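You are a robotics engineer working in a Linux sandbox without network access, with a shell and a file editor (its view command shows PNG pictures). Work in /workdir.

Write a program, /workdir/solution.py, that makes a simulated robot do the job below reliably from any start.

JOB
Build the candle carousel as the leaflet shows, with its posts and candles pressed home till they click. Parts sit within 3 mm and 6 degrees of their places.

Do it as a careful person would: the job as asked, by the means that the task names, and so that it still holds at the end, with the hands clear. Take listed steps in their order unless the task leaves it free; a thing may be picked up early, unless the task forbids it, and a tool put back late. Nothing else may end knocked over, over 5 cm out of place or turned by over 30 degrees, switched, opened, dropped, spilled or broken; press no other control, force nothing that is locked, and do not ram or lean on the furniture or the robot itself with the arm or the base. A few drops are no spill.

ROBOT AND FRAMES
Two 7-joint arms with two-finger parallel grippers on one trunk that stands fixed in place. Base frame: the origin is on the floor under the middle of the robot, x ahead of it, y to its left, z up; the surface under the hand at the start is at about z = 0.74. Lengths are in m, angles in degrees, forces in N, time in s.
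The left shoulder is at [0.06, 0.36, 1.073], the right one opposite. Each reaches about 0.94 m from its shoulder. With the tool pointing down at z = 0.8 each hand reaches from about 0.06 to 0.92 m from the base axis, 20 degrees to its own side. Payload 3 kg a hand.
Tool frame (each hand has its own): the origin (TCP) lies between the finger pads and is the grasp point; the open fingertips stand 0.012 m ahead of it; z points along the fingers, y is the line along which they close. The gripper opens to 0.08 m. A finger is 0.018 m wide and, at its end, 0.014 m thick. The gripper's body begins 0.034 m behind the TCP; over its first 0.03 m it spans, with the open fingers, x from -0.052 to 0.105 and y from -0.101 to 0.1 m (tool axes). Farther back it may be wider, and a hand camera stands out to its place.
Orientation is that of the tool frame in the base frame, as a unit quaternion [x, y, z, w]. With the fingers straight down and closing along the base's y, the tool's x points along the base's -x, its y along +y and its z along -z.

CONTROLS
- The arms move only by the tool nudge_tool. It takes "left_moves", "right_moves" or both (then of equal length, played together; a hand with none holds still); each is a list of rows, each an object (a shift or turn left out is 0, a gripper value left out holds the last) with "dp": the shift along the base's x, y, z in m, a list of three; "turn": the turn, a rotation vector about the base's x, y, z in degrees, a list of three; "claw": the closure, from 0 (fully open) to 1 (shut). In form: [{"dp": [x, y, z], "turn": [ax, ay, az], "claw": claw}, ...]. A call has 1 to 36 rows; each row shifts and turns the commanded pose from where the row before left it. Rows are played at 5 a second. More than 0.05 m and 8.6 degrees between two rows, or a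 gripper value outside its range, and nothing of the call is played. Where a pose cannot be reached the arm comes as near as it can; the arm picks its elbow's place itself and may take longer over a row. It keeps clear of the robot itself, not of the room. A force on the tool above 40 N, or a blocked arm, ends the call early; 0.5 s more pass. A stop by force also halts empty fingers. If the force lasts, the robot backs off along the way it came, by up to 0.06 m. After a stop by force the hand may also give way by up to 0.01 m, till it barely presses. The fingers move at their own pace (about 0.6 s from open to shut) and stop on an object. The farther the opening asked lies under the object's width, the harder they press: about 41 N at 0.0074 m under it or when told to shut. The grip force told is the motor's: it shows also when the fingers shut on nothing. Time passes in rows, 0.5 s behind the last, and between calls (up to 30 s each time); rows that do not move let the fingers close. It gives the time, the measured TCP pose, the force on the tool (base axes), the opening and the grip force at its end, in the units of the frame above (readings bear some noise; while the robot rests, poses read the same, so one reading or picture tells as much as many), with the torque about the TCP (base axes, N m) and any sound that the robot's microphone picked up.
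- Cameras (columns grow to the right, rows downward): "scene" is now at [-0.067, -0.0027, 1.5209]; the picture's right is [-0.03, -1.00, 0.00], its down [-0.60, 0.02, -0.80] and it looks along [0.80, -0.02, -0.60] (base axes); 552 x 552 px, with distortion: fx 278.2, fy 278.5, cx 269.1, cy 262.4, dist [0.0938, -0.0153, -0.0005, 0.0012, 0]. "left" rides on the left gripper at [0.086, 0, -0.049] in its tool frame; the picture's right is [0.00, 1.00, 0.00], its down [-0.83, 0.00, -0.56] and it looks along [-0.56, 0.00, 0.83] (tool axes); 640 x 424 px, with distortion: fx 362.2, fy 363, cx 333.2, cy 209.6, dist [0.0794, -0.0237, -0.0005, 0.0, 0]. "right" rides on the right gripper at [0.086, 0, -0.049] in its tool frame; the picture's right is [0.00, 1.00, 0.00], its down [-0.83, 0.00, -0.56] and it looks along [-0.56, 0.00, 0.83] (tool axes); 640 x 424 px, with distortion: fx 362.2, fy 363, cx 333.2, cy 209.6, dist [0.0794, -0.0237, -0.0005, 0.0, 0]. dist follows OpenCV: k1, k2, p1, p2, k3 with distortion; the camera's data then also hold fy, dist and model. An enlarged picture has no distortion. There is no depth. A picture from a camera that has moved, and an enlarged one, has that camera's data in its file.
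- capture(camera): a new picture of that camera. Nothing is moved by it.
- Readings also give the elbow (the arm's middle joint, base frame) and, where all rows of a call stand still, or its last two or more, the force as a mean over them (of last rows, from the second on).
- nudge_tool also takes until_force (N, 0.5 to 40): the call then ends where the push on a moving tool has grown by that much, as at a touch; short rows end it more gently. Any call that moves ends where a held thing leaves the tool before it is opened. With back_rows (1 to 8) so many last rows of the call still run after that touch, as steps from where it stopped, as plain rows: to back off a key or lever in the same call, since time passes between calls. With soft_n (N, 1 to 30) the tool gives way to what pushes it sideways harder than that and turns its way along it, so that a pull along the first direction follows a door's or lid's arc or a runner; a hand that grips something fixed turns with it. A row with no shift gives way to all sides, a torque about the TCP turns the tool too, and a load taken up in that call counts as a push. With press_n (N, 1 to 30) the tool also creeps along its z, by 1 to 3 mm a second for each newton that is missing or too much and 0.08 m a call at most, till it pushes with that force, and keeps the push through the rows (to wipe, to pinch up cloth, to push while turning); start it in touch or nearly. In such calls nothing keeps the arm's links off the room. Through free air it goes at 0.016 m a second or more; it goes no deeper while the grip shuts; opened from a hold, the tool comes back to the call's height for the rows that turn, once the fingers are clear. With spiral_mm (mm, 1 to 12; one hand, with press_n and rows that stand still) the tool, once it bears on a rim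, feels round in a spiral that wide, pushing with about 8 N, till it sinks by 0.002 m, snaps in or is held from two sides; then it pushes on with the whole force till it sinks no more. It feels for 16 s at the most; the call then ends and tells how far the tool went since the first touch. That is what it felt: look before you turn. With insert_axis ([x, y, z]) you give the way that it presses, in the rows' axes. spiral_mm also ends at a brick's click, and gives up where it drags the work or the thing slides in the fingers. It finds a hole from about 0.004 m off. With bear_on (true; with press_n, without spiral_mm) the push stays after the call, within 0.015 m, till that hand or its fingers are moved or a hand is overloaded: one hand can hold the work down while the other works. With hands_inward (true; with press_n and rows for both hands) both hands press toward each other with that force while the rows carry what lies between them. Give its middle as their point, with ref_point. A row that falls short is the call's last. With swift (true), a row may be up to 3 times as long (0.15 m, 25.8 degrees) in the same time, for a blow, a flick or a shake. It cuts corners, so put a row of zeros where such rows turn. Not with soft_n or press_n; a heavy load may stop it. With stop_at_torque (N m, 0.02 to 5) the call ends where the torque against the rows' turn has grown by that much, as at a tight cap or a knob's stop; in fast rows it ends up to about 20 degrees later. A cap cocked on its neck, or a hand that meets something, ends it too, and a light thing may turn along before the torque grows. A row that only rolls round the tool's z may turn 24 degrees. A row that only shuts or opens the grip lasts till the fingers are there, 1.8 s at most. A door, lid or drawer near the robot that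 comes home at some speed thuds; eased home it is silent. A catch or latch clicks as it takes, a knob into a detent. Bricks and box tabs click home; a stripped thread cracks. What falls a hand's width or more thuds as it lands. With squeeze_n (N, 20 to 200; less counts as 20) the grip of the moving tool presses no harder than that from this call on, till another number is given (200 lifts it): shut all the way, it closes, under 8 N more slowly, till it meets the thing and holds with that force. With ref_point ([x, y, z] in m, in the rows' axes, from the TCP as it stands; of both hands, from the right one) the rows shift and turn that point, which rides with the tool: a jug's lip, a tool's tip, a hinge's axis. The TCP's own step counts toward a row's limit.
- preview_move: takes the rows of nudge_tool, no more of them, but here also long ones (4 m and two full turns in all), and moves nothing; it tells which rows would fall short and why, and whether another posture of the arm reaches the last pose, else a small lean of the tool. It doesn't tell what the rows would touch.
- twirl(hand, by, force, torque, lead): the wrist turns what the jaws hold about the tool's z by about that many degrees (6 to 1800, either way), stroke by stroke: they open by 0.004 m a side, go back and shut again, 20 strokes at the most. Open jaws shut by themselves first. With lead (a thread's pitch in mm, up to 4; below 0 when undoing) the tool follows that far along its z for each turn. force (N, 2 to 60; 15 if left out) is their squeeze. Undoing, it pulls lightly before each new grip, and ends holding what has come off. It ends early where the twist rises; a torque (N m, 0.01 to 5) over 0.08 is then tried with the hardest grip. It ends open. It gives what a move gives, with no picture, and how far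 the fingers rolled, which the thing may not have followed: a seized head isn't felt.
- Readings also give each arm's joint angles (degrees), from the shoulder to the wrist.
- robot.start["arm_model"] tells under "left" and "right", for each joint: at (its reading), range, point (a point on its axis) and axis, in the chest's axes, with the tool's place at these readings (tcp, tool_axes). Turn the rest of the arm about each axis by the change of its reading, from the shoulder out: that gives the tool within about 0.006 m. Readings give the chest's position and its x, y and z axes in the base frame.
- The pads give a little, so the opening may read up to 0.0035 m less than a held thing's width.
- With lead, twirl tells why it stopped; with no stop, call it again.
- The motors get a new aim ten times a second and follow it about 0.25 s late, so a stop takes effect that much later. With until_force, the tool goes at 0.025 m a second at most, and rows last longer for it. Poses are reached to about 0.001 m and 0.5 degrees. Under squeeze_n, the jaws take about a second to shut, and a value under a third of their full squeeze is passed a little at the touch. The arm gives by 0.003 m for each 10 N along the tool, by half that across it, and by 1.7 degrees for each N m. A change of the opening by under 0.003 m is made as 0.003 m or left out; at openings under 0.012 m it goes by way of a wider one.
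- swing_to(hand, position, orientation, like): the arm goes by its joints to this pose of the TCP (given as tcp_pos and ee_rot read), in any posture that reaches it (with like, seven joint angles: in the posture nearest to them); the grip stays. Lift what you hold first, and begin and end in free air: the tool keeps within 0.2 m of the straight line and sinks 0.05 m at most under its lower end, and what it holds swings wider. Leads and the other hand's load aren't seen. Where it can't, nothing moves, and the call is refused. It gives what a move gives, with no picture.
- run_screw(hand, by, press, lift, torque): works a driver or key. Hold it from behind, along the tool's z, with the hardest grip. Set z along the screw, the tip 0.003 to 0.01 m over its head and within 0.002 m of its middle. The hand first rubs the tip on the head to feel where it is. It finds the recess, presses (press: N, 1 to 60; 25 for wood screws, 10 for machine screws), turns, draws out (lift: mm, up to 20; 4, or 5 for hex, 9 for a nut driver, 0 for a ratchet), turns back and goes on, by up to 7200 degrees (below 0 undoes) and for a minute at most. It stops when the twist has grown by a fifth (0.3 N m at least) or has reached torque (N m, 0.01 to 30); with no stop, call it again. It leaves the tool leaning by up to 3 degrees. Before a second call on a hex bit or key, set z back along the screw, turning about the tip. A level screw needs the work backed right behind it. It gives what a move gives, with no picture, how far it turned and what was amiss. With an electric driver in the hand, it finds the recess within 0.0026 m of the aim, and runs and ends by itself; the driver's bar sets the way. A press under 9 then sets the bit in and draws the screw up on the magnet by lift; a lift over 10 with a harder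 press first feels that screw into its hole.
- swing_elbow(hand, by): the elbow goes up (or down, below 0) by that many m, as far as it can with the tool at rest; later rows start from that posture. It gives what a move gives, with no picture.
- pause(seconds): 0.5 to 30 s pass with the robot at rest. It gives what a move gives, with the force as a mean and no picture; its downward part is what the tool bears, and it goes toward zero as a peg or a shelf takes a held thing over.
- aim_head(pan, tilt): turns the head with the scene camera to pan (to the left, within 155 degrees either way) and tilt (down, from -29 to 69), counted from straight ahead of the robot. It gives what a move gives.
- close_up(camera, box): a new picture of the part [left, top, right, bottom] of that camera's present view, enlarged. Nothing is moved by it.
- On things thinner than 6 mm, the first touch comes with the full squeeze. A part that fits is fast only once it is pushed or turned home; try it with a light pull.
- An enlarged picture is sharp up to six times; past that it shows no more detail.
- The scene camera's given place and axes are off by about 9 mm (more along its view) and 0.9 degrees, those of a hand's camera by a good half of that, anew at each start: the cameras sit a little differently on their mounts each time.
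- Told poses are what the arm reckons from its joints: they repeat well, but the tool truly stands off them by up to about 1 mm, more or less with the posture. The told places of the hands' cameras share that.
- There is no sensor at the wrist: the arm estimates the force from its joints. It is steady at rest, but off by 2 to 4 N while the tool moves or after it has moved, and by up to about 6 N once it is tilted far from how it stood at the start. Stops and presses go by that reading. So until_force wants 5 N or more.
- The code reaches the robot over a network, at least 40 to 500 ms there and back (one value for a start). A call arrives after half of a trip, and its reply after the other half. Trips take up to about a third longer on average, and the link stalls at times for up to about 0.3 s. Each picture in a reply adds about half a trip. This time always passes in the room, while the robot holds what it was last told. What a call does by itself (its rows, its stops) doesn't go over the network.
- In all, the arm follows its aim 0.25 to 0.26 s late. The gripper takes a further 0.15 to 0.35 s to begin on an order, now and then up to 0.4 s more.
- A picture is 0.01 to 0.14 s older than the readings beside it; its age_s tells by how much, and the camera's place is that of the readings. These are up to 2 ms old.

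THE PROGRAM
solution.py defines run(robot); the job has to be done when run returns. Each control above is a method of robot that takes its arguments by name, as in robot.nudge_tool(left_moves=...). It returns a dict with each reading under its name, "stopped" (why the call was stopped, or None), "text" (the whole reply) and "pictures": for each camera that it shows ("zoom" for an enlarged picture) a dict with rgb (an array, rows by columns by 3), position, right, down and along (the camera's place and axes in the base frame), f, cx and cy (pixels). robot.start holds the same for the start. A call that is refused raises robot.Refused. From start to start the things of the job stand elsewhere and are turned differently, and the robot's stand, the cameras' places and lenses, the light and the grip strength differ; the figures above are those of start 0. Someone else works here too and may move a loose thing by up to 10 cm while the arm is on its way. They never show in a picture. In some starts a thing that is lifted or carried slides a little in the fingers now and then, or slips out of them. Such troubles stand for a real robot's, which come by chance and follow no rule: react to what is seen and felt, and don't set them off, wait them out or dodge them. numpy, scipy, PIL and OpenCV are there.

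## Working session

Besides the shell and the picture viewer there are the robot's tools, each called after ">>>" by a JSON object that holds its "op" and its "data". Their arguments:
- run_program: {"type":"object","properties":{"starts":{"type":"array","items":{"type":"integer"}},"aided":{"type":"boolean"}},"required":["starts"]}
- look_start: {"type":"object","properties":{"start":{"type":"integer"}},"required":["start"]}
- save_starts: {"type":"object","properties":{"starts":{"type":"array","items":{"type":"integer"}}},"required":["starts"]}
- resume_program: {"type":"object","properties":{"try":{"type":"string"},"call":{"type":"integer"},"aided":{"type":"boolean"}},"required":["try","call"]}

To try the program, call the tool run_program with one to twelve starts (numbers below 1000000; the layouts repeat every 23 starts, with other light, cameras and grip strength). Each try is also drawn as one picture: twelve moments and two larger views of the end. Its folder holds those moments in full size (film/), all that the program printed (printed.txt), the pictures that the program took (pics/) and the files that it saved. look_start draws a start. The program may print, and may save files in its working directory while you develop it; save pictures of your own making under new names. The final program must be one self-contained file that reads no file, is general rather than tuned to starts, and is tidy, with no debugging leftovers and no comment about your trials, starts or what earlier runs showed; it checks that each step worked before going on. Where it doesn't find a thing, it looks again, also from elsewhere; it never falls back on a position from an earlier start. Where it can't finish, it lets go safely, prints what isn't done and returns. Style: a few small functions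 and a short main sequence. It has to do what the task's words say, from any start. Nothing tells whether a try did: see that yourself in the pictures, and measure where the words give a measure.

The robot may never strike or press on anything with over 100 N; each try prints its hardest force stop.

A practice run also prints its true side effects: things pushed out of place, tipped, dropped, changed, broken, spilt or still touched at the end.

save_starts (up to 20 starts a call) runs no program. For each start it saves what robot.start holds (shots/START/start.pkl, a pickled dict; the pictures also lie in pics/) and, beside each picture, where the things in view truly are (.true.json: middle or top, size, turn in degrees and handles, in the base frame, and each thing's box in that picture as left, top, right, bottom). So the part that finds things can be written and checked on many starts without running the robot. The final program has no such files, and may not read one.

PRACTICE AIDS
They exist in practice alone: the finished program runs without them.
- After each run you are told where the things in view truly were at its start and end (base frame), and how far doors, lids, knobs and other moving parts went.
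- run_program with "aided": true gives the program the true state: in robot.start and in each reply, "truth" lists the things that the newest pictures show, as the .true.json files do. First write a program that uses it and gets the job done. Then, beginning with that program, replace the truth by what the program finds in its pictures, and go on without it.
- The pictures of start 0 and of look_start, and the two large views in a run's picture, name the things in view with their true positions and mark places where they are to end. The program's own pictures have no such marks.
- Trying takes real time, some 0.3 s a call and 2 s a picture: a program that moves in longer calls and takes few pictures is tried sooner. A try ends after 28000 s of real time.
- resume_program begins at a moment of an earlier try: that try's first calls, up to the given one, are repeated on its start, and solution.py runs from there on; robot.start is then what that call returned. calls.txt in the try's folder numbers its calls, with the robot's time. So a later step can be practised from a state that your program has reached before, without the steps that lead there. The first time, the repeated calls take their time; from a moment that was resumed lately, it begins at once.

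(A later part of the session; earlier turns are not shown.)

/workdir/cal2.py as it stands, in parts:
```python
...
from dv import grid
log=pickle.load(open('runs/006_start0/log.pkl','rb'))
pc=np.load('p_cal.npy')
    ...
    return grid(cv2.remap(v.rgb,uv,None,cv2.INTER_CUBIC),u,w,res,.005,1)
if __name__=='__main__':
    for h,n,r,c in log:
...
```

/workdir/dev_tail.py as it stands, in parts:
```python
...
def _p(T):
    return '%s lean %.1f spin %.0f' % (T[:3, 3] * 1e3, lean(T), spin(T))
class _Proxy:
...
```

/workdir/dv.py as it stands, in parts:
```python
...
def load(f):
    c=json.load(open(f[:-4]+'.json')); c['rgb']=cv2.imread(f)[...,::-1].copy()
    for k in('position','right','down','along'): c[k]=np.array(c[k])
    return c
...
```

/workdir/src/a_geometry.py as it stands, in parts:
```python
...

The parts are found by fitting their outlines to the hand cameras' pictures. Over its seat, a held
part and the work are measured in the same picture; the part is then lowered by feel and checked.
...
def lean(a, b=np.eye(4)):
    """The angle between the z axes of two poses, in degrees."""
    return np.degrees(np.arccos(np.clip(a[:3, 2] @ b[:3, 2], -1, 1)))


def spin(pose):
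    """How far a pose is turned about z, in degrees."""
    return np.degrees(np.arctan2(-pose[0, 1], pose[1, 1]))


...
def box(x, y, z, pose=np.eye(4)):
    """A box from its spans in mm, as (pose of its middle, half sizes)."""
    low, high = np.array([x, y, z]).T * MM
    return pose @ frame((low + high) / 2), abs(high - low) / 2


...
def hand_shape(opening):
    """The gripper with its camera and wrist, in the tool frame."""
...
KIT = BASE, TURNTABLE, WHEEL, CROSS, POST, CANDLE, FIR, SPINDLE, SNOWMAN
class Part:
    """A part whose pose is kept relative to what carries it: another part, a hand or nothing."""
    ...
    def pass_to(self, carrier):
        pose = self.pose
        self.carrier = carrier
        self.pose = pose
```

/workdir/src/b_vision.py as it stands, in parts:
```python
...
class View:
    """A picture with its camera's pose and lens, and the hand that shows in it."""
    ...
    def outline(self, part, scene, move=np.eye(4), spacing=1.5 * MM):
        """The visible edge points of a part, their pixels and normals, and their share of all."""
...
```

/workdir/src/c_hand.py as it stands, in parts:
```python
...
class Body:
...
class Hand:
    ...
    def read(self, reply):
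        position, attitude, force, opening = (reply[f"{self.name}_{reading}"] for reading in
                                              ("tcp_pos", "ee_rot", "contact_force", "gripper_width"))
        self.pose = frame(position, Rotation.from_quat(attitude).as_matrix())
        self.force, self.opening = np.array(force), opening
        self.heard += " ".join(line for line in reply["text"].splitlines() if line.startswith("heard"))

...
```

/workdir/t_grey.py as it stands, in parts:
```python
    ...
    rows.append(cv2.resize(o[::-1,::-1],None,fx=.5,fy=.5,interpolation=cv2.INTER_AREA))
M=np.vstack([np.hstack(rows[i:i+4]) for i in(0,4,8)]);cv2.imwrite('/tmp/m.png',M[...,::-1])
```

>>> {"op": "run_program", "data": {"starts": [0], "aided": true}}

```text
start 0: the program ran to its end; ended at 830 s after 546 calls; force stops 0; side effects: none; picture: runs/010_start0/film.png
truly, at the start (base frame, m): carousel base middle [0.657, 0.024, 0.758], turned 178.0 degrees; carousel turntable middle [0.665, 0.208, 0.761], turned -90.0 degrees; wooden snowman middle [0.565, 0.39, 0.773], turned -90.0 degrees; wooden fir middle [0.755, 0.207, 0.773], turned 174.0 degrees; wooden fir middle [0.599, 0.311, 0.773], turned 51.0 degrees; top cross middle [0.69, 0.35, 0.758], turned -90.0 degrees; brass spindle middle [0.578, 0.192, 0.821], turned -90.0 degrees; vane wheel middle [0.763, -0.315, 0.769], turned 12.0 degrees; turned post middle [0.815, 0.38, 0.804], turned -90.0 degrees; turned post middle [0.815, 0.32, 0.804], turned -90.0 degrees; turned post middle [0.815, 0.26, 0.804], turned -90.0 degrees; turned post middle [0.815, 0.2, 0.804], turned -90.0 degrees; slim candle middle [0.565, -0.17, 0.781], turned -90.0 degrees; slim candle middle [0.565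, -0.23, 0.781], turned -90.0 degrees; slim candle middle [0.565, -0.29, 0.781], turned -90.0 degrees; slim candle middle [0.565, -0.35, 0.781], turned -90.0 degrees
truly, at the end (base frame, m): carousel base middle [0.609, 0.018, 0.758], turned -180.0 degrees; carousel turntable middle [0.609, 0.018, 0.779], turned -44.0 degrees; wooden snowman middle [0.639, 0.011, 0.797], turned -58.0 degrees; wooden fir middle [0.588, -0.004, 0.797], turned -7.0 degrees; wooden fir middle [0.606, 0.042, 0.799], turned 28.0 degrees; top cross middle [0.609, 0.018, 0.877], turned -90.0 degrees; brass spindle middle [0.601, 0.043, 0.852], turned -104.0 degrees; vane wheel middle [0.763, -0.315, 0.769], turned 12.0 degrees; turned post middle [0.563, -0.028, 0.819], turned -135.0 degrees; turned post middle [0.656, -0.028, 0.819], turned -90.0 degrees; turned post middle [0.656, 0.065, 0.819], turned -75.0 degrees; turned post middle [0.563, 0.065, 0.819], turned -121.0 degrees; slim candle middle [0.565, -0.17, 0.781], turned -90.0 degrees; slim candle middle [0.565, -0.23, 0.781], turned -90.0 degrees; slim candle middle [0.565, -0.29, 0.781], turned -90.0 degrees; slim candle middle [0.565, -0.35, 0.781], turned -90.0 degrees
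Trying again: the base is not where it was.
Trying again: the spindle is not where it was.
Trying again: the spindle is not where it was.
Trying again: the spindle is not where it was.
Trying again: the spindle is not where it was.
Trying again: the spindle is not where it was.
Trying again: the spindle is not where it was.
Stopped: the spindle is not where it was. Not in place: spindle, candle, candle, candle, candle, vane wheel.
```

```bash
cd /workdir; cut -c1-190 runs/010_start0/log.txt | head -190
```

```text
  30   55.4 calibrated left [ 4.4 -0.1 -4.1] [-2.   3.6 -0.7] [657.2  23.3 739.6] lean 0.1 spin -2 vs truth [ 0.2 -0.7  0.1]
  48   82.2 calibrated right [-0.3 -1.9  5. ] [ 7.4 -1.9 -2.4] [656.5  24.  739.5] lean 0.0 spin -2 vs truth [-0.5  0.   0. ]
  68  106.2    work [655.   24.7 741.5] lean 0.2 spin -2 0.73 vs truth [-2.   0.7  2. ]
  68  106.2 survey 4 views 96s
  68  106.2      base [655.   24.7 741.5] lean 0.2 spin -2 0.74 
  68  106.2      vane wheel [ 762.9 -313.   745.6] lean 0.1 spin 12 0.89 
  68  106.2      cross [691.1 348.8 744.2] lean 0.2 spin 45 0.88 
  68  106.2      spindle [575.3 188.9 745.5] lean 2.6 spin 0 0.86 
  68  106.2      snowman [566.2 389.5 743.6] lean 0.1 spin 0 0.80 
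  68  106.2      candle [ 565.2 -288.9  744.5] lean 0.1 spin -0 0.79 
  68  106.2      candle [ 566.  -349.5  744.5] lean 0.1 spin 0 0.77 
  68  106.2      candle [ 564.3 -228.8  745.4] lean 0.0 spin 0 0.76 
  68  106.2      post [815.1 318.2 745. ] lean 0.3 spin 0 0.76 
  68  106.2      candle [ 563.4 -169.1  744.9] lean 0.0 spin 0 0.75 
  68  106.2      post [815.5 378.2 744.7] lean 0.3 spin -0 0.75 
  68  106.2      fir [599.7 309.9 744.2] lean 0.1 spin 0 0.71 
  68  106.2      post [815.  258.3 745.2] lean 0.2 spin 0 0.69 
  68  106.2      turntable [663.6 207.5 747. ] lean 0.4 spin 59 0.69 
  68  106.2      post [810.5 200.2 748.9] lean 0.5 spin 0 0.64 
  68  106.2      fir [751.3 207.2 748.8] lean 0.0 spin 0 0.61 
  75  154.2    rest base moved [ 2.2 -1.6 -2.7] lean 0.3 0.87 vs truth [ 0.2 -0.9 -0.7]
  78  159.0   fetched [657.1  23.  738.8] lean 0.3 spin -2 vs truth [ 0.2 -0.9 -0.7] w 20.3 local [-22.8  82.9  37.5] lean 179.8 spin -75
  83  164.4    work [613.2  23.6 738.9] lean 0.3 spin -2 0.85 vs truth [ 0.3 -1.3 -0.6]
  83  164.4 base at [613.2  23.6 738.9] lean 0.3 spin -2
  83  164.4 CHOOSE 1s left turntable [663.6 207.5 747. ] lean 0.4 spin 59 | tool [663.5 207.7 775. ] lean 179.6 spin -136 | seat [ 0  0 24]
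  89  175.5    rest turntable moved [ 1.5 -0.4 -1.5] lean 0.2 0.84 vs truth [ 0.1 -0.9 -0.4]
  92  180.8   fetched [665.1 207.1 745.6] lean 0.2 spin 60 vs truth [-0.9  0.1 -0.4] w 20.8 local [ 0.  -0.2 27.9] lean 179.8 spin 165
  96  185.2    work [613.   23.8 739.2] lean 0.3 spin -2 0.82 vs truth [ 0.1 -1.1 -0.3]
  96  185.2    held [ 0.3  0.2 28.1] lean 179.8 spin 165 0.84 w 20.8 vs truth [-0.1  0.1 -0.5] 0.1s
  99  192.5    work [613.5  24.1 738.9] lean 0.2 spin -2 0.86 vs truth [ 0.5 -0.9 -0.6]
  99  192.5    held [ 0.5 -0.  28.3] lean 179.7 spin 165 0.86 w 20.8 vs truth [ 0.4 -0.2 -0.8] 0.1s
  99  192.5   aligned [-0.5  0.4 20.3] lean 0.4 spin 0 | tool [613.5  23.5 811.5] lean 179.2 spin -92
 101  195.4    -> stopped in row 1 (left hand): the force on the tool changed by as much as was asked; the commanded pose now li [] [0.6135, 0.0234, 0.7913] [0.3, 2.1, 1.1] 0.0208
 101  195.4   inserted True [-0.5  0.2  0.1] lean 0.1 spin -0 [0.3 2.1 1.1]
 105  198.4    work [613.2  24.1 739.1] lean 0.2 spin -2 0.86 vs truth [ 0.2 -0.9 -0.4]
 105  198.4    rest turntable moved [ 0.2 -0.5  0.2] lean 0.3 0.87 vs truth [-0.5 -0.3 -0.7]
 105  198.4 DONE turntable
 105  198.4 CHOOSE 1s left fir [599.7 309.9 744.2] lean 0.1 spin 0 | tool [599.7 309.9 772.2] lean 179.9 spin -45 | seat [31.  0.  6.]
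 111  210.1    rest fir moved [-0.3  0.7  0.6] lean 0.1 0.73 vs truth [ 0.4 -0.4 -1.7]
 114  214.9   fetched [599.4 310.6 744.9] lean 0.1 spin -0 vs truth [-0.6 -0.4 -2.7] w 19.5 local [ 1.  -1.1 30.9] lean 179.8 spin -45
 119  220.6    work [613.1  23.7 738.9] lean 0.2 spin -2 0.80 vs truth [ 0.1 -1.3 -0.6] tt [ 0.1 -0.3 24.2] lean 0.1 spin 105 0.82
 119  220.6    held [ 0.7 -0.1 30.9] lean 179.6 spin -45 0.74 w 19.5 vs truth [ 0.6 -0.3 -2.6] 0.0s
 122  227.8    work [613.2  24.1 739.2] lean 0.2 spin -2 0.84 vs truth [ 0.3 -0.9 -0.3] tt [ 0.1 -0.4 24.2] lean 0.1 spin 105 0.96
 122  227.8    held [ 0.6 -0.1 30.9] lean 179.4 spin -44 0.74 w 19.5 vs truth [-0.3 -0.6 -2.3] 0.0s
 125  229.9    work [613.3  24.1 739. ] lean 0.2 spin -2 0.84 vs truth [ 0.4 -0.8 -0.5] tt [ 0.2 -0.4 24.2] lean 0.1 spin 105 0.96
 125  229.9    held [ 0.7 -0.  30.8] lean 179.1 spin -44 0.76 w 19.5 vs truth [-0.3 -0.4 -2.4] 0.0s
 125  229.9   aligned [-0.1  0.2 16. ] lean 0.5 spin 0 | tool [606.8  53.5 815.9] lean 179.8 spin -77
 127  232.5    -> stopped in row 1 (left hand): the force on the tool changed by as much as was asked; the commanded pose now li [] [0.6063, 0.0528, 0.7991] [1.7, -0.7, 1.9] 0.0195
 127  232.5   inserted True [-0.5 -0.4 -0.7] lean 0.3 spin 0 [ 1.7 -0.7  1.9]
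 131  235.9    work [613.4  24.  739.1] lean 0.2 spin -2 0.84 vs truth [ 0.4 -1.  -0.4] tt [ 0.2 -0.4 24.2] lean 0.1 spin 107 0.87
 131  235.9    rest fir moved [ 0.  -0.2  0.3] lean 0.3 0.74 vs truth [-0.  -0.3 -1.1]
 131  235.9 DONE fir
 131  235.9 CHOOSE 1s left fir [751.3 207.2 748.8] lean 0.0 spin 0 | tool [751.3 207.2 776.8] lean 170.0 spin 45 | seat [-15.5  26.8   6. ]
 137  248.9    rest fir moved [ 3.7 -0.8 -3.2] lean 0.0 0.71 vs truth [ 0.  -0.7 -1. ]
 140  253.9   fetched [755.  206.3 745.6] lean 0.0 spin 0 vs truth [-1.  -0.7 -1. ] w 19.8 local [ 5.3  0.3 29.5] lean 169.9 spin 45
 144  262.2    work [613.1  23.8 739.5] lean 0.1 spin -2 0.83 vs truth [ 0.1 -1.2 -0. ] tt [ 0.2 -0.6 24.2] lean 0.0 spin 107 0.90
 144  262.2    held [ 3.5  0.  30. ] lean 171.3 spin 45 0.72 w 19.6 vs truth [ 0.4 -0.4 -2.1] 0.0s
 147  268.2    work [613.2  24.  739.1] lean 0.2 spin -2 0.85 vs truth [ 0.3 -0.9 -0.4] tt [ 0.2 -0.6 24.1] lean 0.1 spin 106 0.77
 147  268.2    held [ 3.4 -0.1 30.4] lean 171.1 spin 45 0.72 w 19.6 vs truth [ 0.3 -0.2 -1.7] 0.0s
 147  268.2   aligned [ 0.   0.1 15.6] lean 0.4 spin 0 | tool [592.2   2.7 815.4] lean 171.3 spin -135
 149  270.6   inserted True [ 0.4  0.6 -1.9] lean 0.3 spin 0 [ 0.5 -0.4  3.9]
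 153  274.0    work [613.4  23.7 739.3] lean 0.2 spin -2 0.85 vs truth [ 0.4 -1.3 -0.2] tt [ 0.3 -0.2 24. ] lean 0.1 spin 108 0.79
 153  274.0    rest fir moved [-0.3  0.6  0.4] lean 0.3 0.76 vs truth [-0.1 -0.9 -0.8]
 153  274.0 DONE fir
 153  274.0 CHOOSE 0s left snowman [566.2 389.5 743.6] lean 0.1 spin 0 | tool [566.2 389.4 768.6] lean 179.9 spin -45 | seat [-15.5 -26.8   6. ]
 159  285.9    rest snowman moved [-0.7  0.2  1.1] lean 0.2 0.82 vs truth [ 0.6 -0.4 -1.3]
 162  291.2   fetched [565.5 389.7 744.7] lean 0.2 spin 0 vs truth [ 0.6 -0.4 -1.3] w 22.6 local [-0.5 -0.2 24.4] lean 179.9 spin -45
 166  296.9    work [613.2  23.9 739.1] lean 0.1 spin -2 0.79 vs truth [ 0.3 -1.  -0.4] tt [ 0.5  0.  24. ] lean 0.0 spin 107 0.86
 166  296.9    held [-0. -0. 26.] lean 178.8 spin -45 0.87 w 22.5 vs truth [-0.7  0.1 -0.4] 0.1s
 169  304.4    work [613.5  24.1 738.9] lean 0.2 spin -2 0.90 vs truth [ 0.5 -0.8 -0.6] tt [ 0.5  0.2 24. ] lean 0.1 spin 107 0.72
 169  304.4    held [-0.2  0.  26.3] lean 179.4 spin -45 0.76 w 22.5 vs truth [-0.2 -0.4 -0.9] 0.0s
 172  306.5    work [613.6  24.3 738.9] lean 0.2 spin -2 0.90 vs truth [ 0.6 -0.7 -0.6] tt [ 0.5  0.1 24. ] lean 0.2 spin 107 0.70
 172  306.5    held [-0.4  0.  26.5] lean 179.7 spin -45 0.75 w 22.5 vs truth [-0.1  0.  -1.3] 0.0s
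 175  308.7    work [613.5  24.3 738.7] lean 0.2 spin -2 0.89 vs truth [ 0.5 -0.6 -0.8] tt [ 0.5  0.2 24. ] lean 0.2 spin 107 0.74
 175  308.7    held [-0.3  0.1 26.7] lean 179.8 spin -45 0.77 w 22.5 vs truth [-0.3  0.1 -1.6] 0.0s
 175  308.7   aligned [-0.5 -0.2 15.8] lean 0.1 spin -0 | tool [643.5  16.  811.1] lean 179.6 spin -15
 177  311.1   inserted True [-0.5 -1.  -1.1] lean 0.5 spin 0 [-0.4 -0.6  2.8]
 181  314.6    work [613.5  24.6 738.7] lean 0.2 spin -2 0.89 vs truth [ 0.5 -0.4 -0.8] tt [-0.2  0.  24. ] lean 0.2 spin 106 0.73
 181  314.6    rest snowman moved [ 0.2 -0.2 -0.5] lean 0.3 0.76 vs truth [ 0.5 -0.1 -1.9]
 181  314.6 DONE snowman
 181  314.6 CHOOSE 1s left post [815.5 378.2 744.7] lean 0.3 spin -0 | tool [815.9 378.6 832.7] lean 170.0 spin -45 | seat [-46.7 -46.7  20. ]
 187  324.0    rest post moved [ 0.1  1.2 -0.1] lean 0.2 0.77 vs truth [ 0.7 -0.5 -1.4]
 190  328.8   fetched [815.6 379.4 744.6] lean 0.2 spin -0 vs truth [ 0.7 -0.5 -2.4] w 16.1 local [14.5  0.3 86.3] lean 170.2 spin -44
 194  334.8    work [612.8  23.5 739.8] lean 0.2 spin -2 0.82 vs truth [-0.1 -1.4  0.3] tt [-0.  -0.1 23.9] lean 0.3 spin 106 0.00
 194  334.8    held [14.  -0.  85.2] lean 170.8 spin -45 0.73 w 16.1 vs truth [ 0.9 -0.3 -1.2] 0.0s
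 197  341.0    work [613.2  23.8 739.3] lean 0.2 spin -2 0.82 vs truth [ 0.2 -1.2 -0.2] tt [-0.2 -0.1 23.8] lean 0.2 spin 106 0.73
 197  341.0    held [14.3 -0.2 84.8] lean 170.6 spin -45 0.80 w 16.1 vs truth [-0.3 -0.1 -1. ] 0.0s
 200  343.1    work [613.2  23.8 739.4] lean 0.2 spin -2 0.82 vs truth [ 0.3 -1.2 -0.1] tt [-0.3 -0.2 23.7] lean 0.1 spin 106 0.74
 200  343.1    held [14.6 -0.1 84.3] lean 170.2 spin -45 0.83 w 16.1 vs truth [-0.3 -0.  -0.5] 0.0s
 200  343.1   aligned [-0.6 -0.1 22.9] lean 0.5 spin -0 | tool [564.7 -21.4 868. ] lean 170.7 spin -92
 202  346.0    -> stopped in row 1 (left hand): the force on the tool changed by as much as was asked; the commanded pose now li [] [0.5648, -0.0212, 0.8469] [0.3, -0.2, -0.3] 0.0161
 202  346.0   inserted True [ 0.  -0.5  1.8] lean 0.2 spin -0 [ 0.3 -0.2 -0.3]
 205  348.3    ->  ['heard: snap'] [0.5655, -0.0211, 0.8455] [-4.8, 5.1, 17.2] 0.0161
 206  349.1   pressed True [ 0.9 -0.9 -1.9]
 210  352.3    work [613.4  23.4 739.3] lean 0.2 spin -2 0.86 vs truth [ 0.5 -0.6 -0.2] tt [-0.3 -0.2 23.7] lean 0.1 spin 106 0.81
 210  352.3    rest post moved [-0.   0.4  0.6] lean 0.3 0.84 vs truth [ 0.2  0.  -0.8]
 210  352.3 DONE post
 210  352.3 CHOOSE 1s left post [815.1 318.2 745. ] lean 0.3 spin 0 | tool [815.4 318.5 833. ] lean 170.0 spin -45 | seat [ 46.7 -46.7  20. ]
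 216  361.5    rest post moved [ 0.2  1.  -0.6] lean 0.2 0.75 vs truth [ 0.5 -0.7 -1.6]
 219  366.3   fetched [815.3 319.2 744.4] lean 0.2 spin -0 vs truth [ 0.5 -0.7 -2.6] w 16.1 local [14.6 -0.3 86.3] lean 170.3 spin -44
 223  371.7    work [613.3  23.9 739.2] lean 0.2 spin -2 0.80 vs truth [ 0.4 -0.1 -0.3]
 223  371.7    held [14.5 -0.1 86. ] lean 170.3 spin -44 0.84 w 16.1 vs truth [ 0.6  0.1 -1.3] 0.0s
 226  378.0    work [613.6  23.9 738.7] lean 0.1 spin -2 0.91 vs truth [ 0.7 -0.1 -0.8]
 226  378.0    held [14.3 -0.2 86.2] lean 170.3 spin -45 0.72 w 16.1 vs truth [ 0.8 -0.7 -2.3] 0.0s
 226  378.0   aligned [-0.1 -0.2 22. ] lean 0.3 spin 0 | tool [658.6 -24.5 868.1] lean 170.5 spin -47
 228  381.0    -> stopped in row 1 (left hand): the force on the tool changed by as much as was asked; the commanded pose now li [] [0.6578, -0.0239, 0.8476] [0.0, -0.3, 1.5] 0.0161
 228  381.0   inserted True [-0.1  0.3  1.5] lean 0.3 spin -0 [ 0.  -0.3  1.5]
 232  384.2    ->  ['heard: snap'] [0.6588, -0.0244, 0.8464] [-3.5, 3.7, 20.5] 0.0161
 233  385.0   pressed True [ 0.8 -0.8 -1.5]
 237  388.3    work [613.   23.8 738.9] lean 0.1 spin -2 0.90 vs truth [ 0.  -1.2 -0.6] tt [-0.2 -0.2 23.7] lean 0.2 spin 106 0.00
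 237  388.3    rest post moved [-0.1  0.1  0.5] lean 0.2 0.74 vs truth [-0.1 -0.4 -1.6]
 237  388.3 DONE post
 237  388.3 CHOOSE 0s left post [815.  258.3 745.2] lean 0.2 spin 0 | tool [815.3 258.4 833.2] lean 170.1 spin -45 | seat [46.7 46.7 20. ]
 243  396.9    rest post moved [ 0.6  1.  -0.5] lean 0.2 0.73 vs truth [ 0.7 -0.7 -1.3]
 246  401.9   fetched [815.5 259.3 744.7] lean 0.2 spin -0 vs truth [ 0.7 -0.7 -2.3] w 16.1 local [14.9 -0.3 85.7] lean 170.3 spin -45
 250  406.7    work [612.9  23.8 739.2] lean 0.1 spin -2 0.83 vs truth [-0.1 -1.2 -0.3]
 250  406.7    held [14.8 -0.2 86.2] lean 170.1 spin -45 0.84 w 16.1 vs truth [ 0.8 -0.9 -2.3] 0.0s
 253  413.1    work [612.9  24.4 739.6] lean 0.2 spin -2 0.79 vs truth [ 0.  -0.6  0.1]
 253  413.1    held [15.2 -0.2 86. ] lean 169.8 spin -45 0.72 w 16.1 vs truth [ 0.8 -0.5 -1.5] 0.0s
 256  415.4    work [612.7  24.4 739.6] lean 0.2 spin -2 0.79 vs truth [-0.3 -0.6  0.1]
 256  415.4    held [14.7 -0.3 86.6] lean 170.3 spin -45 0.69 w 16.1 vs truth [ 0.9 -0.5 -2.3] 1.2s
 259  418.7    work [612.8  24.3 739.6] lean 0.2 spin -2 0.80 vs truth [-0.1 -0.7  0.1]
 259  418.7    held [14.9 -0.2 86.6] lean 170.2 spin -45 0.66 w 16.1 vs truth [ 0.7 -0.5 -2.2] 1.2s
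 262  422.1    work [612.8  24.6 739.6] lean 0.2 spin -2 0.82 vs truth [-0.2 -0.4  0.1]
 262  422.1    held [14.9  0.  86.5] lean 170.2 spin -45 0.67 w 16.1 vs truth [ 0.8 -0.1 -2.1] 1.2s
 262  422.1   aligned [ 0.4  0.9 22.4] lean 0.4 spin 0 | tool [661.6  69.5 869.7] lean 170.6 spin -32
 264  426.2    -> stopped in row 1 (left hand): the force on the tool changed by as much as was asked; the commanded pose now li ['heard: snap'] [0.6618, 0.0693, 0.8462] [0.9, -0.2, -1.7] 0.
 264  426.2   inserted True [ 0.3  0.  -1.1] lean 0.1 spin -0 [ 0.9 -0.2 -1.7]
 265  427.0   pressed True [ 0.6 -0.9 -2.7]
 269  430.0    work [612.6  24.7 739.6] lean 0.2 spin -2 0.87 vs truth [-0.3 -0.4  0.1]
 269  430.0    rest post moved [ 0.1 -0.1 -0.4] lean 0.2 0.76 vs truth [ 0.3 -0.4 -1.9]
 269  430.0 DONE post
 269  430.0 CHOOSE 0s left post [810.5 200.2 748.9] lean 0.5 spin 0 | tool [810.  199.7 836.9] lean 169.8 spin -15 | seat [-46.7  46.7  20. ]
 275  437.6    rest post moved [ 4.7 -0.4 -3.5] lean 0.2 0.80 vs truth [ 0.1 -0.1 -0.6]
 278  442.5   fetched [815.2 199.8 745.4] lean 0.2 spin -0 vs truth [ 0.1 -0.1 -1.6] w 15.8 local [14.8 -0.4 86.9] lean 170.1 spin -15
 282  447.5    work [612.5  23.8 739.6] lean 0.2 spin -2 0.84 vs truth [-0.5 -1.2  0.1]
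 282  447.5    held [14.3 -0.3 87.1] lean 170.3 spin -15 0.79 w 15.8 vs truth [-0.3 -0.5 -1. ] 0.0s
 285  454.3    work [612.7  24.2 739.4] lean 0.2 spin -2 0.84 vs truth [-0.3 -0.8 -0.1]
 285  454.3    held [14.6 -0.  87.1] lean 170.3 spin -15 0.78 w 15.8 vs truth [ 0.2  0.5 -1.2] 0.0s
 285  454.3   aligned [ 0.2  0.  22.4] lean 0.1 spin -0 | tool [568.   72.5 870.1] lean 170.5 spin -47
 287  457.3    -> stopped in row 1 (left hand): the force on the tool changed by as much as was asked; the commanded pose now li [] [0.5674, 0.0721, 0.8493] [-0.8, -0.2, 1.3] 0.0158
 287  457.3   inserted True [-0.1 -0.6  1.6] lean 0.1 spin -0 [-0.8 -0.2  1.3]
 291  460.4    ->  ['heard: snap'] [0.5676, 0.072, 0.8479] [-4.5, 2.6, 24.8] 0.0158
 292  461.2   pressed True [-0.3 -0.1 -2.2]
 296  464.2    work [612.1  23.7 739.6] lean 0.2 spin -2 0.86 vs truth [ 0.1 -1.2  0.1]
 296  464.2    rest post moved [-0.1  0.3  0.5] lean 0.3 0.84 vs truth [-0.2 -0.6 -0.9]
 296  464.2 DONE post
 296  464.2 CHOOSE 0s left cross [691.1 348.8 744.2] lean 0.2 spin 45 | tool [691.  348.8 768.2] lean 179.8 spin -60 | seat [  0   0 125]
 302  474.9    rest cross moved [-0.9  0.7  1. ] lean 0.2 0.84 vs truth [ 0.1 -0.5 -0.8]
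 305  480.2   fetched [690.1 349.5 745.2] lean 0.2 spin 45 vs truth [ 0.1 -0.5 -0.8] w 27.1 local [ 0.1 -0.2 23.3] lean 179.9 spin -105
 309  485.6    work [612.2  23.8 739.4] lean 0.3 spin -2 0.74 vs truth [ 0.2 -1.2 -0.1]
 309  485.6    held [ 0.2  0.2 23.6] lean 179.8 spin -105 0.80 w 27.1 vs truth [ 0.1 -0.4 -1. ] 0.1s
 312  489.3    work [612.2  23.9 739.3] lean 0.3 spin -2 0.79 vs truth [ 0.3 -1.  -0.2]
 312  489.3    held [ 0.2  0.2 23.5] lean 179.8 spin -105 0.78 w 27.1 vs truth [ 0.5  0.2 -1. ] 0.1s
 312  489.3   aligned [-0.3 -0.1 19.6] lean 0.1 spin 0 | tool [612.5  24.1 907.5] lean 179.4 spin -62
 314  492.5    -> stopped in row 1 (left hand): the force on the tool changed by as much as was asked; the commanded pose now li [] [0.6123, 0.0238, 0.8879] [0.7, -0.6, 0.6] 0.0271
 314  492.5   inserted True [-0.4 -0.2  0. ] lean 0.3 spin -0 [ 0.7 -0.6  0.6]
 318  495.4    work [612.2  23.6 739. ] lean 0.3 spin -2 0.80 vs truth [ 0.3 -1.3 -0.5]
 318  495.4    rest cross moved [-0.2 -0.4  0.3] lean 0.2 0.81 vs truth [ 0.4 -0.2 -0.7]
 318  495.4 DONE cross
 318  495.4 CHOOSE 1s left spindle [575.3 188.9 745.5] lean 2.6 spin 0 | tool [579.8 192.7 875.4] lean 177.4 spin -60 | seat [ 0  0 40]
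 323  501.8    rest spindle moved [-0.   0.1  0. ] lean 3.4 0.90 vs truth [ 0.4  0.  -0.9]
 326  506.8   fetched [575.2 189.  745.5] lean 3.4 spin 0 vs truth [ 0.4  0.  -0.9] w 14.9 local [ -0.4  -0.  129.8] lean 179.8 spin -60
 330  511.2    work [611.9  23.2 739.2] lean 0.0 spin -2 0.71 vs truth [-0.  -1.7 -0.3]
 330  511.2    held [-12.8  -1.1 129.6] lean 174.4 spin -59 0.72 w 14.9 vs truth [ 2.  -4.9 -1.5] 0.2s
 333  514.1    work [612.   23.5 739.3] lean 0.0 spin -2 0.73 vs truth [-0.  -1.5 -0.2]
 333  514.1    held [-10.3  -0.9 129.9] lean 175.5 spin -59 0.71 w 14.9 vs truth [ 2.1 -3.6 -1.1] 0.0s
 336  516.5    work [612.2  23.6 739.2] lean 0.0 spin -2 0.73 vs truth [ 0.2 -1.4 -0.3]
 336  516.5    held [-20.7  -1.4 128.8] lean 170.7 spin -59 0.78 w 14.9 vs truth [ 3.5 -7.4 -1.3] 0.2s
 339  519.0    work [611.7  23.7 739.1] lean 0.1 spin -2 0.73 vs truth [-0.3 -1.3 -0.4]
 339  519.0    held [-18.2  -1.2 129. ] lean 171.7 spin -59 0.77 w 14.9 vs truth [ 3.2 -7.1 -2.1] 0.0s
 342  521.4    work [611.8  23.6 739. ] lean 0.0 spin -2 0.73 vs truth [-0.2 -1.4 -0.5]
 342  521.4    held [-15.8  -1.1 129.1] lean 172.8 spin -59 0.78 w 14.9 vs truth [ 3.2 -5.5 -1.9] 0.0s
 342  521.4   aligned [ -1.5   2.5 117.4] lean 1.4 spin 0 | tool [ 611.8   22.7 1026.4] lean 171.4 spin -62
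 343  523.9    -> stopped in row 2 (left hand): the force on the tool changed by as much as was asked; the commanded pose now li [] [0.6127, 0.0234, 1.0023] [0.8, -0.5, 0.9] 0.0149
 345  524.9    work [612.   23.6 739.5] lean 0.2 spin -2 0.75 vs truth [ 0.1 -1.4 -0. ]
 345  524.9    held [-13.8  -0.8 129.5] lean 173.9 spin -59 0.79 w 14.9 vs truth [ 2.8 -6.6 -2.1] 0.0s
 346  526.5    -> stopped in row 1 (left hand): the force on the tool changed by as much as was asked; the commanded pose now li [] [0.6129, 0.0227, 1.0017] [-0.5, -1.5, 0.5] 0.0149
 348  527.5    work [612.   23.9 739.4] lean 0.2 spin -2 0.73 vs truth [ 0.  -1.2 -0.1]
 348  527.5    held [-12.3  -1.1 129.9] lean 174.6 spin -59 0.79 w 14.9 vs truth [ 3.  -7.2 -2.8] 0.0s
 349  529.2    -> stopped in row 1 (left hand): the force on the tool changed by as much as was asked; the commanded pose now li [] [0.6126, 0.0231, 1.0013] [-0.3, -0.9, 0.8] 0.0149
 351  530.2    work [611.8  23.7 739.4] lean 0.2 spin -2 0.75 vs truth [-0.2 -1.3 -0.1]
 351  530.2    held [ -7.2  -0.8 130.2] lean 177.0 spin -59 0.80 w 14.9 vs truth [ 3.  -5.9 -3. ] 0.0s
 354  535.0    work [611.8  23.7 739.3] lean 0.2 spin -1 0.74 vs truth [-0.2 -1.3 -1.2]
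 354  535.0    held [ 30.4   2.7 125.8] lean 165.6 spin -57 0.61 w 15.0 vs truth [ 1.3 -3.8 -1.8] 1.2s
 354  535.0   aligned [-16.8  35.2  29.7] lean 17.7 spin 0 | tool [612.8  25.1 932.8] lean 176.6 spin -62
 356  539.6    -> stopped in row 1 (left hand): the force on the tool changed by as much as was asked; the commanded pose now li [] [0.6098, 0.0262, 0.9115] [0.5, -1.7, -0.2] 0.0149
 356  539.6   inserted True [-1.6  1.2  2.7] lean 0.3 spin 0 [ 0.5 -1.7 -0.2]
 360  542.8 TROUBLE in locate_work the base is not where it was
 360  542.8 TROUBLE in confirm the base is not where it was
```

```bash
cd /workdir; cat > rp.py <<'E'
import pickle,sys,glob,time
exec(''.join(open(f).read() for f in sorted(glob.glob('/workdir/src/*.py'))))
np.set_printoptions(precision=1,suppress=True,linewidth=200)
KN={k.name:k for k in KIT}
def P(T): return '%s lean %.1f spin %.0f'%(T[:3,3]*1e3,lean(T),spin(T))
class Run:
    def __init__(s,name):
        s.dir=glob.glob(f'/workdir/runs/{name}*')[0];d=pickle.load(open(s.dir+'/log.pkl','rb'));s.log=d['log'];s.views={v['call']:v for v in d['views']};s.start=d['start']
    def view(s,call):
        v=s.views[call];c=dict(s.log[call-1][2]['pictures'][v['hand']]);c['rgb']=cv2.imdecode(c['rgb'],1)
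        V=View(c,v['cam'],v['white'],Body(hand_shape(v['opening']),v['tool']));V.rgb=c['rgb'];V.truth=s.log[call-1][2].get('truth',[]);V.call=call
        parts=[Part(KN[n],T) for n,T,_ in v['parts']]
        for p,(n,T,car) in zip(parts,v['parts']):
            if car=='hand': p.pass_to(V.hand)
            elif car: p.pass_to([q for q in parts if q.kind.name==car][0])
        return V,parts
def draw(V,parts,show=None,z=1,box=None,lines=True):
    im=cv2.resize(V.rgb,None,fx=z,fy=z,interpolation=cv2.INTER_CUBIC)[...,::-1].copy()
    for p in (parts if show is None else show) if lines else []:
        for u in V.outline(p,parts)[1]: cv2.circle(im,tuple(np.round((u+.5)*z-.5).astype(int).tolist()),0 if z<3 else 1,(0,255,0),-1)
    if box is not None: im=im[max(0,int(box[1]*z)):int(box[3]*z),max(0,int(box[0]*z)):int(box[2]*z)]
    im=im[::-1,::-1].copy();cv2.putText(im,str(V.call),(4,16),0,.5,(0,255,255),1);return im
def tile(ims,cols,out='/tmp/m.png'):
    H=max(i.shape[0] for i in ims);W=max(i.shape[1] for i in ims);M=np.zeros(((len(ims)+cols-1)//cols*H,cols*W,3),np.uint8)
    for k,i in enumerate(ims): M[k//cols*H:k//cols*H+i.shape[0],k%cols*W:k%cols*W+i.shape[1]]=i
    cv2.imwrite(out,M)
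def vs(V,part):
    ts=[t for t in V.truth if part.kind.name in t['name']]
    return min((part.middle-t['centre'] for t in ts),key=norm)*1e3 if ts else np.full(3,np.nan)
if __name__=='__main__':
    R=Run(sys.argv[1]);tile([draw(*R.view(int(c.rstrip('n'))),lines=not c.endswith('n')) for c in sys.argv[2:]],2)
E
python - <<'E'
from rp import *
R=Run('010');ims=[]
for c in (323,330,345,354):
    V,parts=R.view(c);ims.append(draw(V,parts,lines=False,z=2,box=(230,0,440,424)))
tile(ims,4)
E
```

```text
(no output)
```

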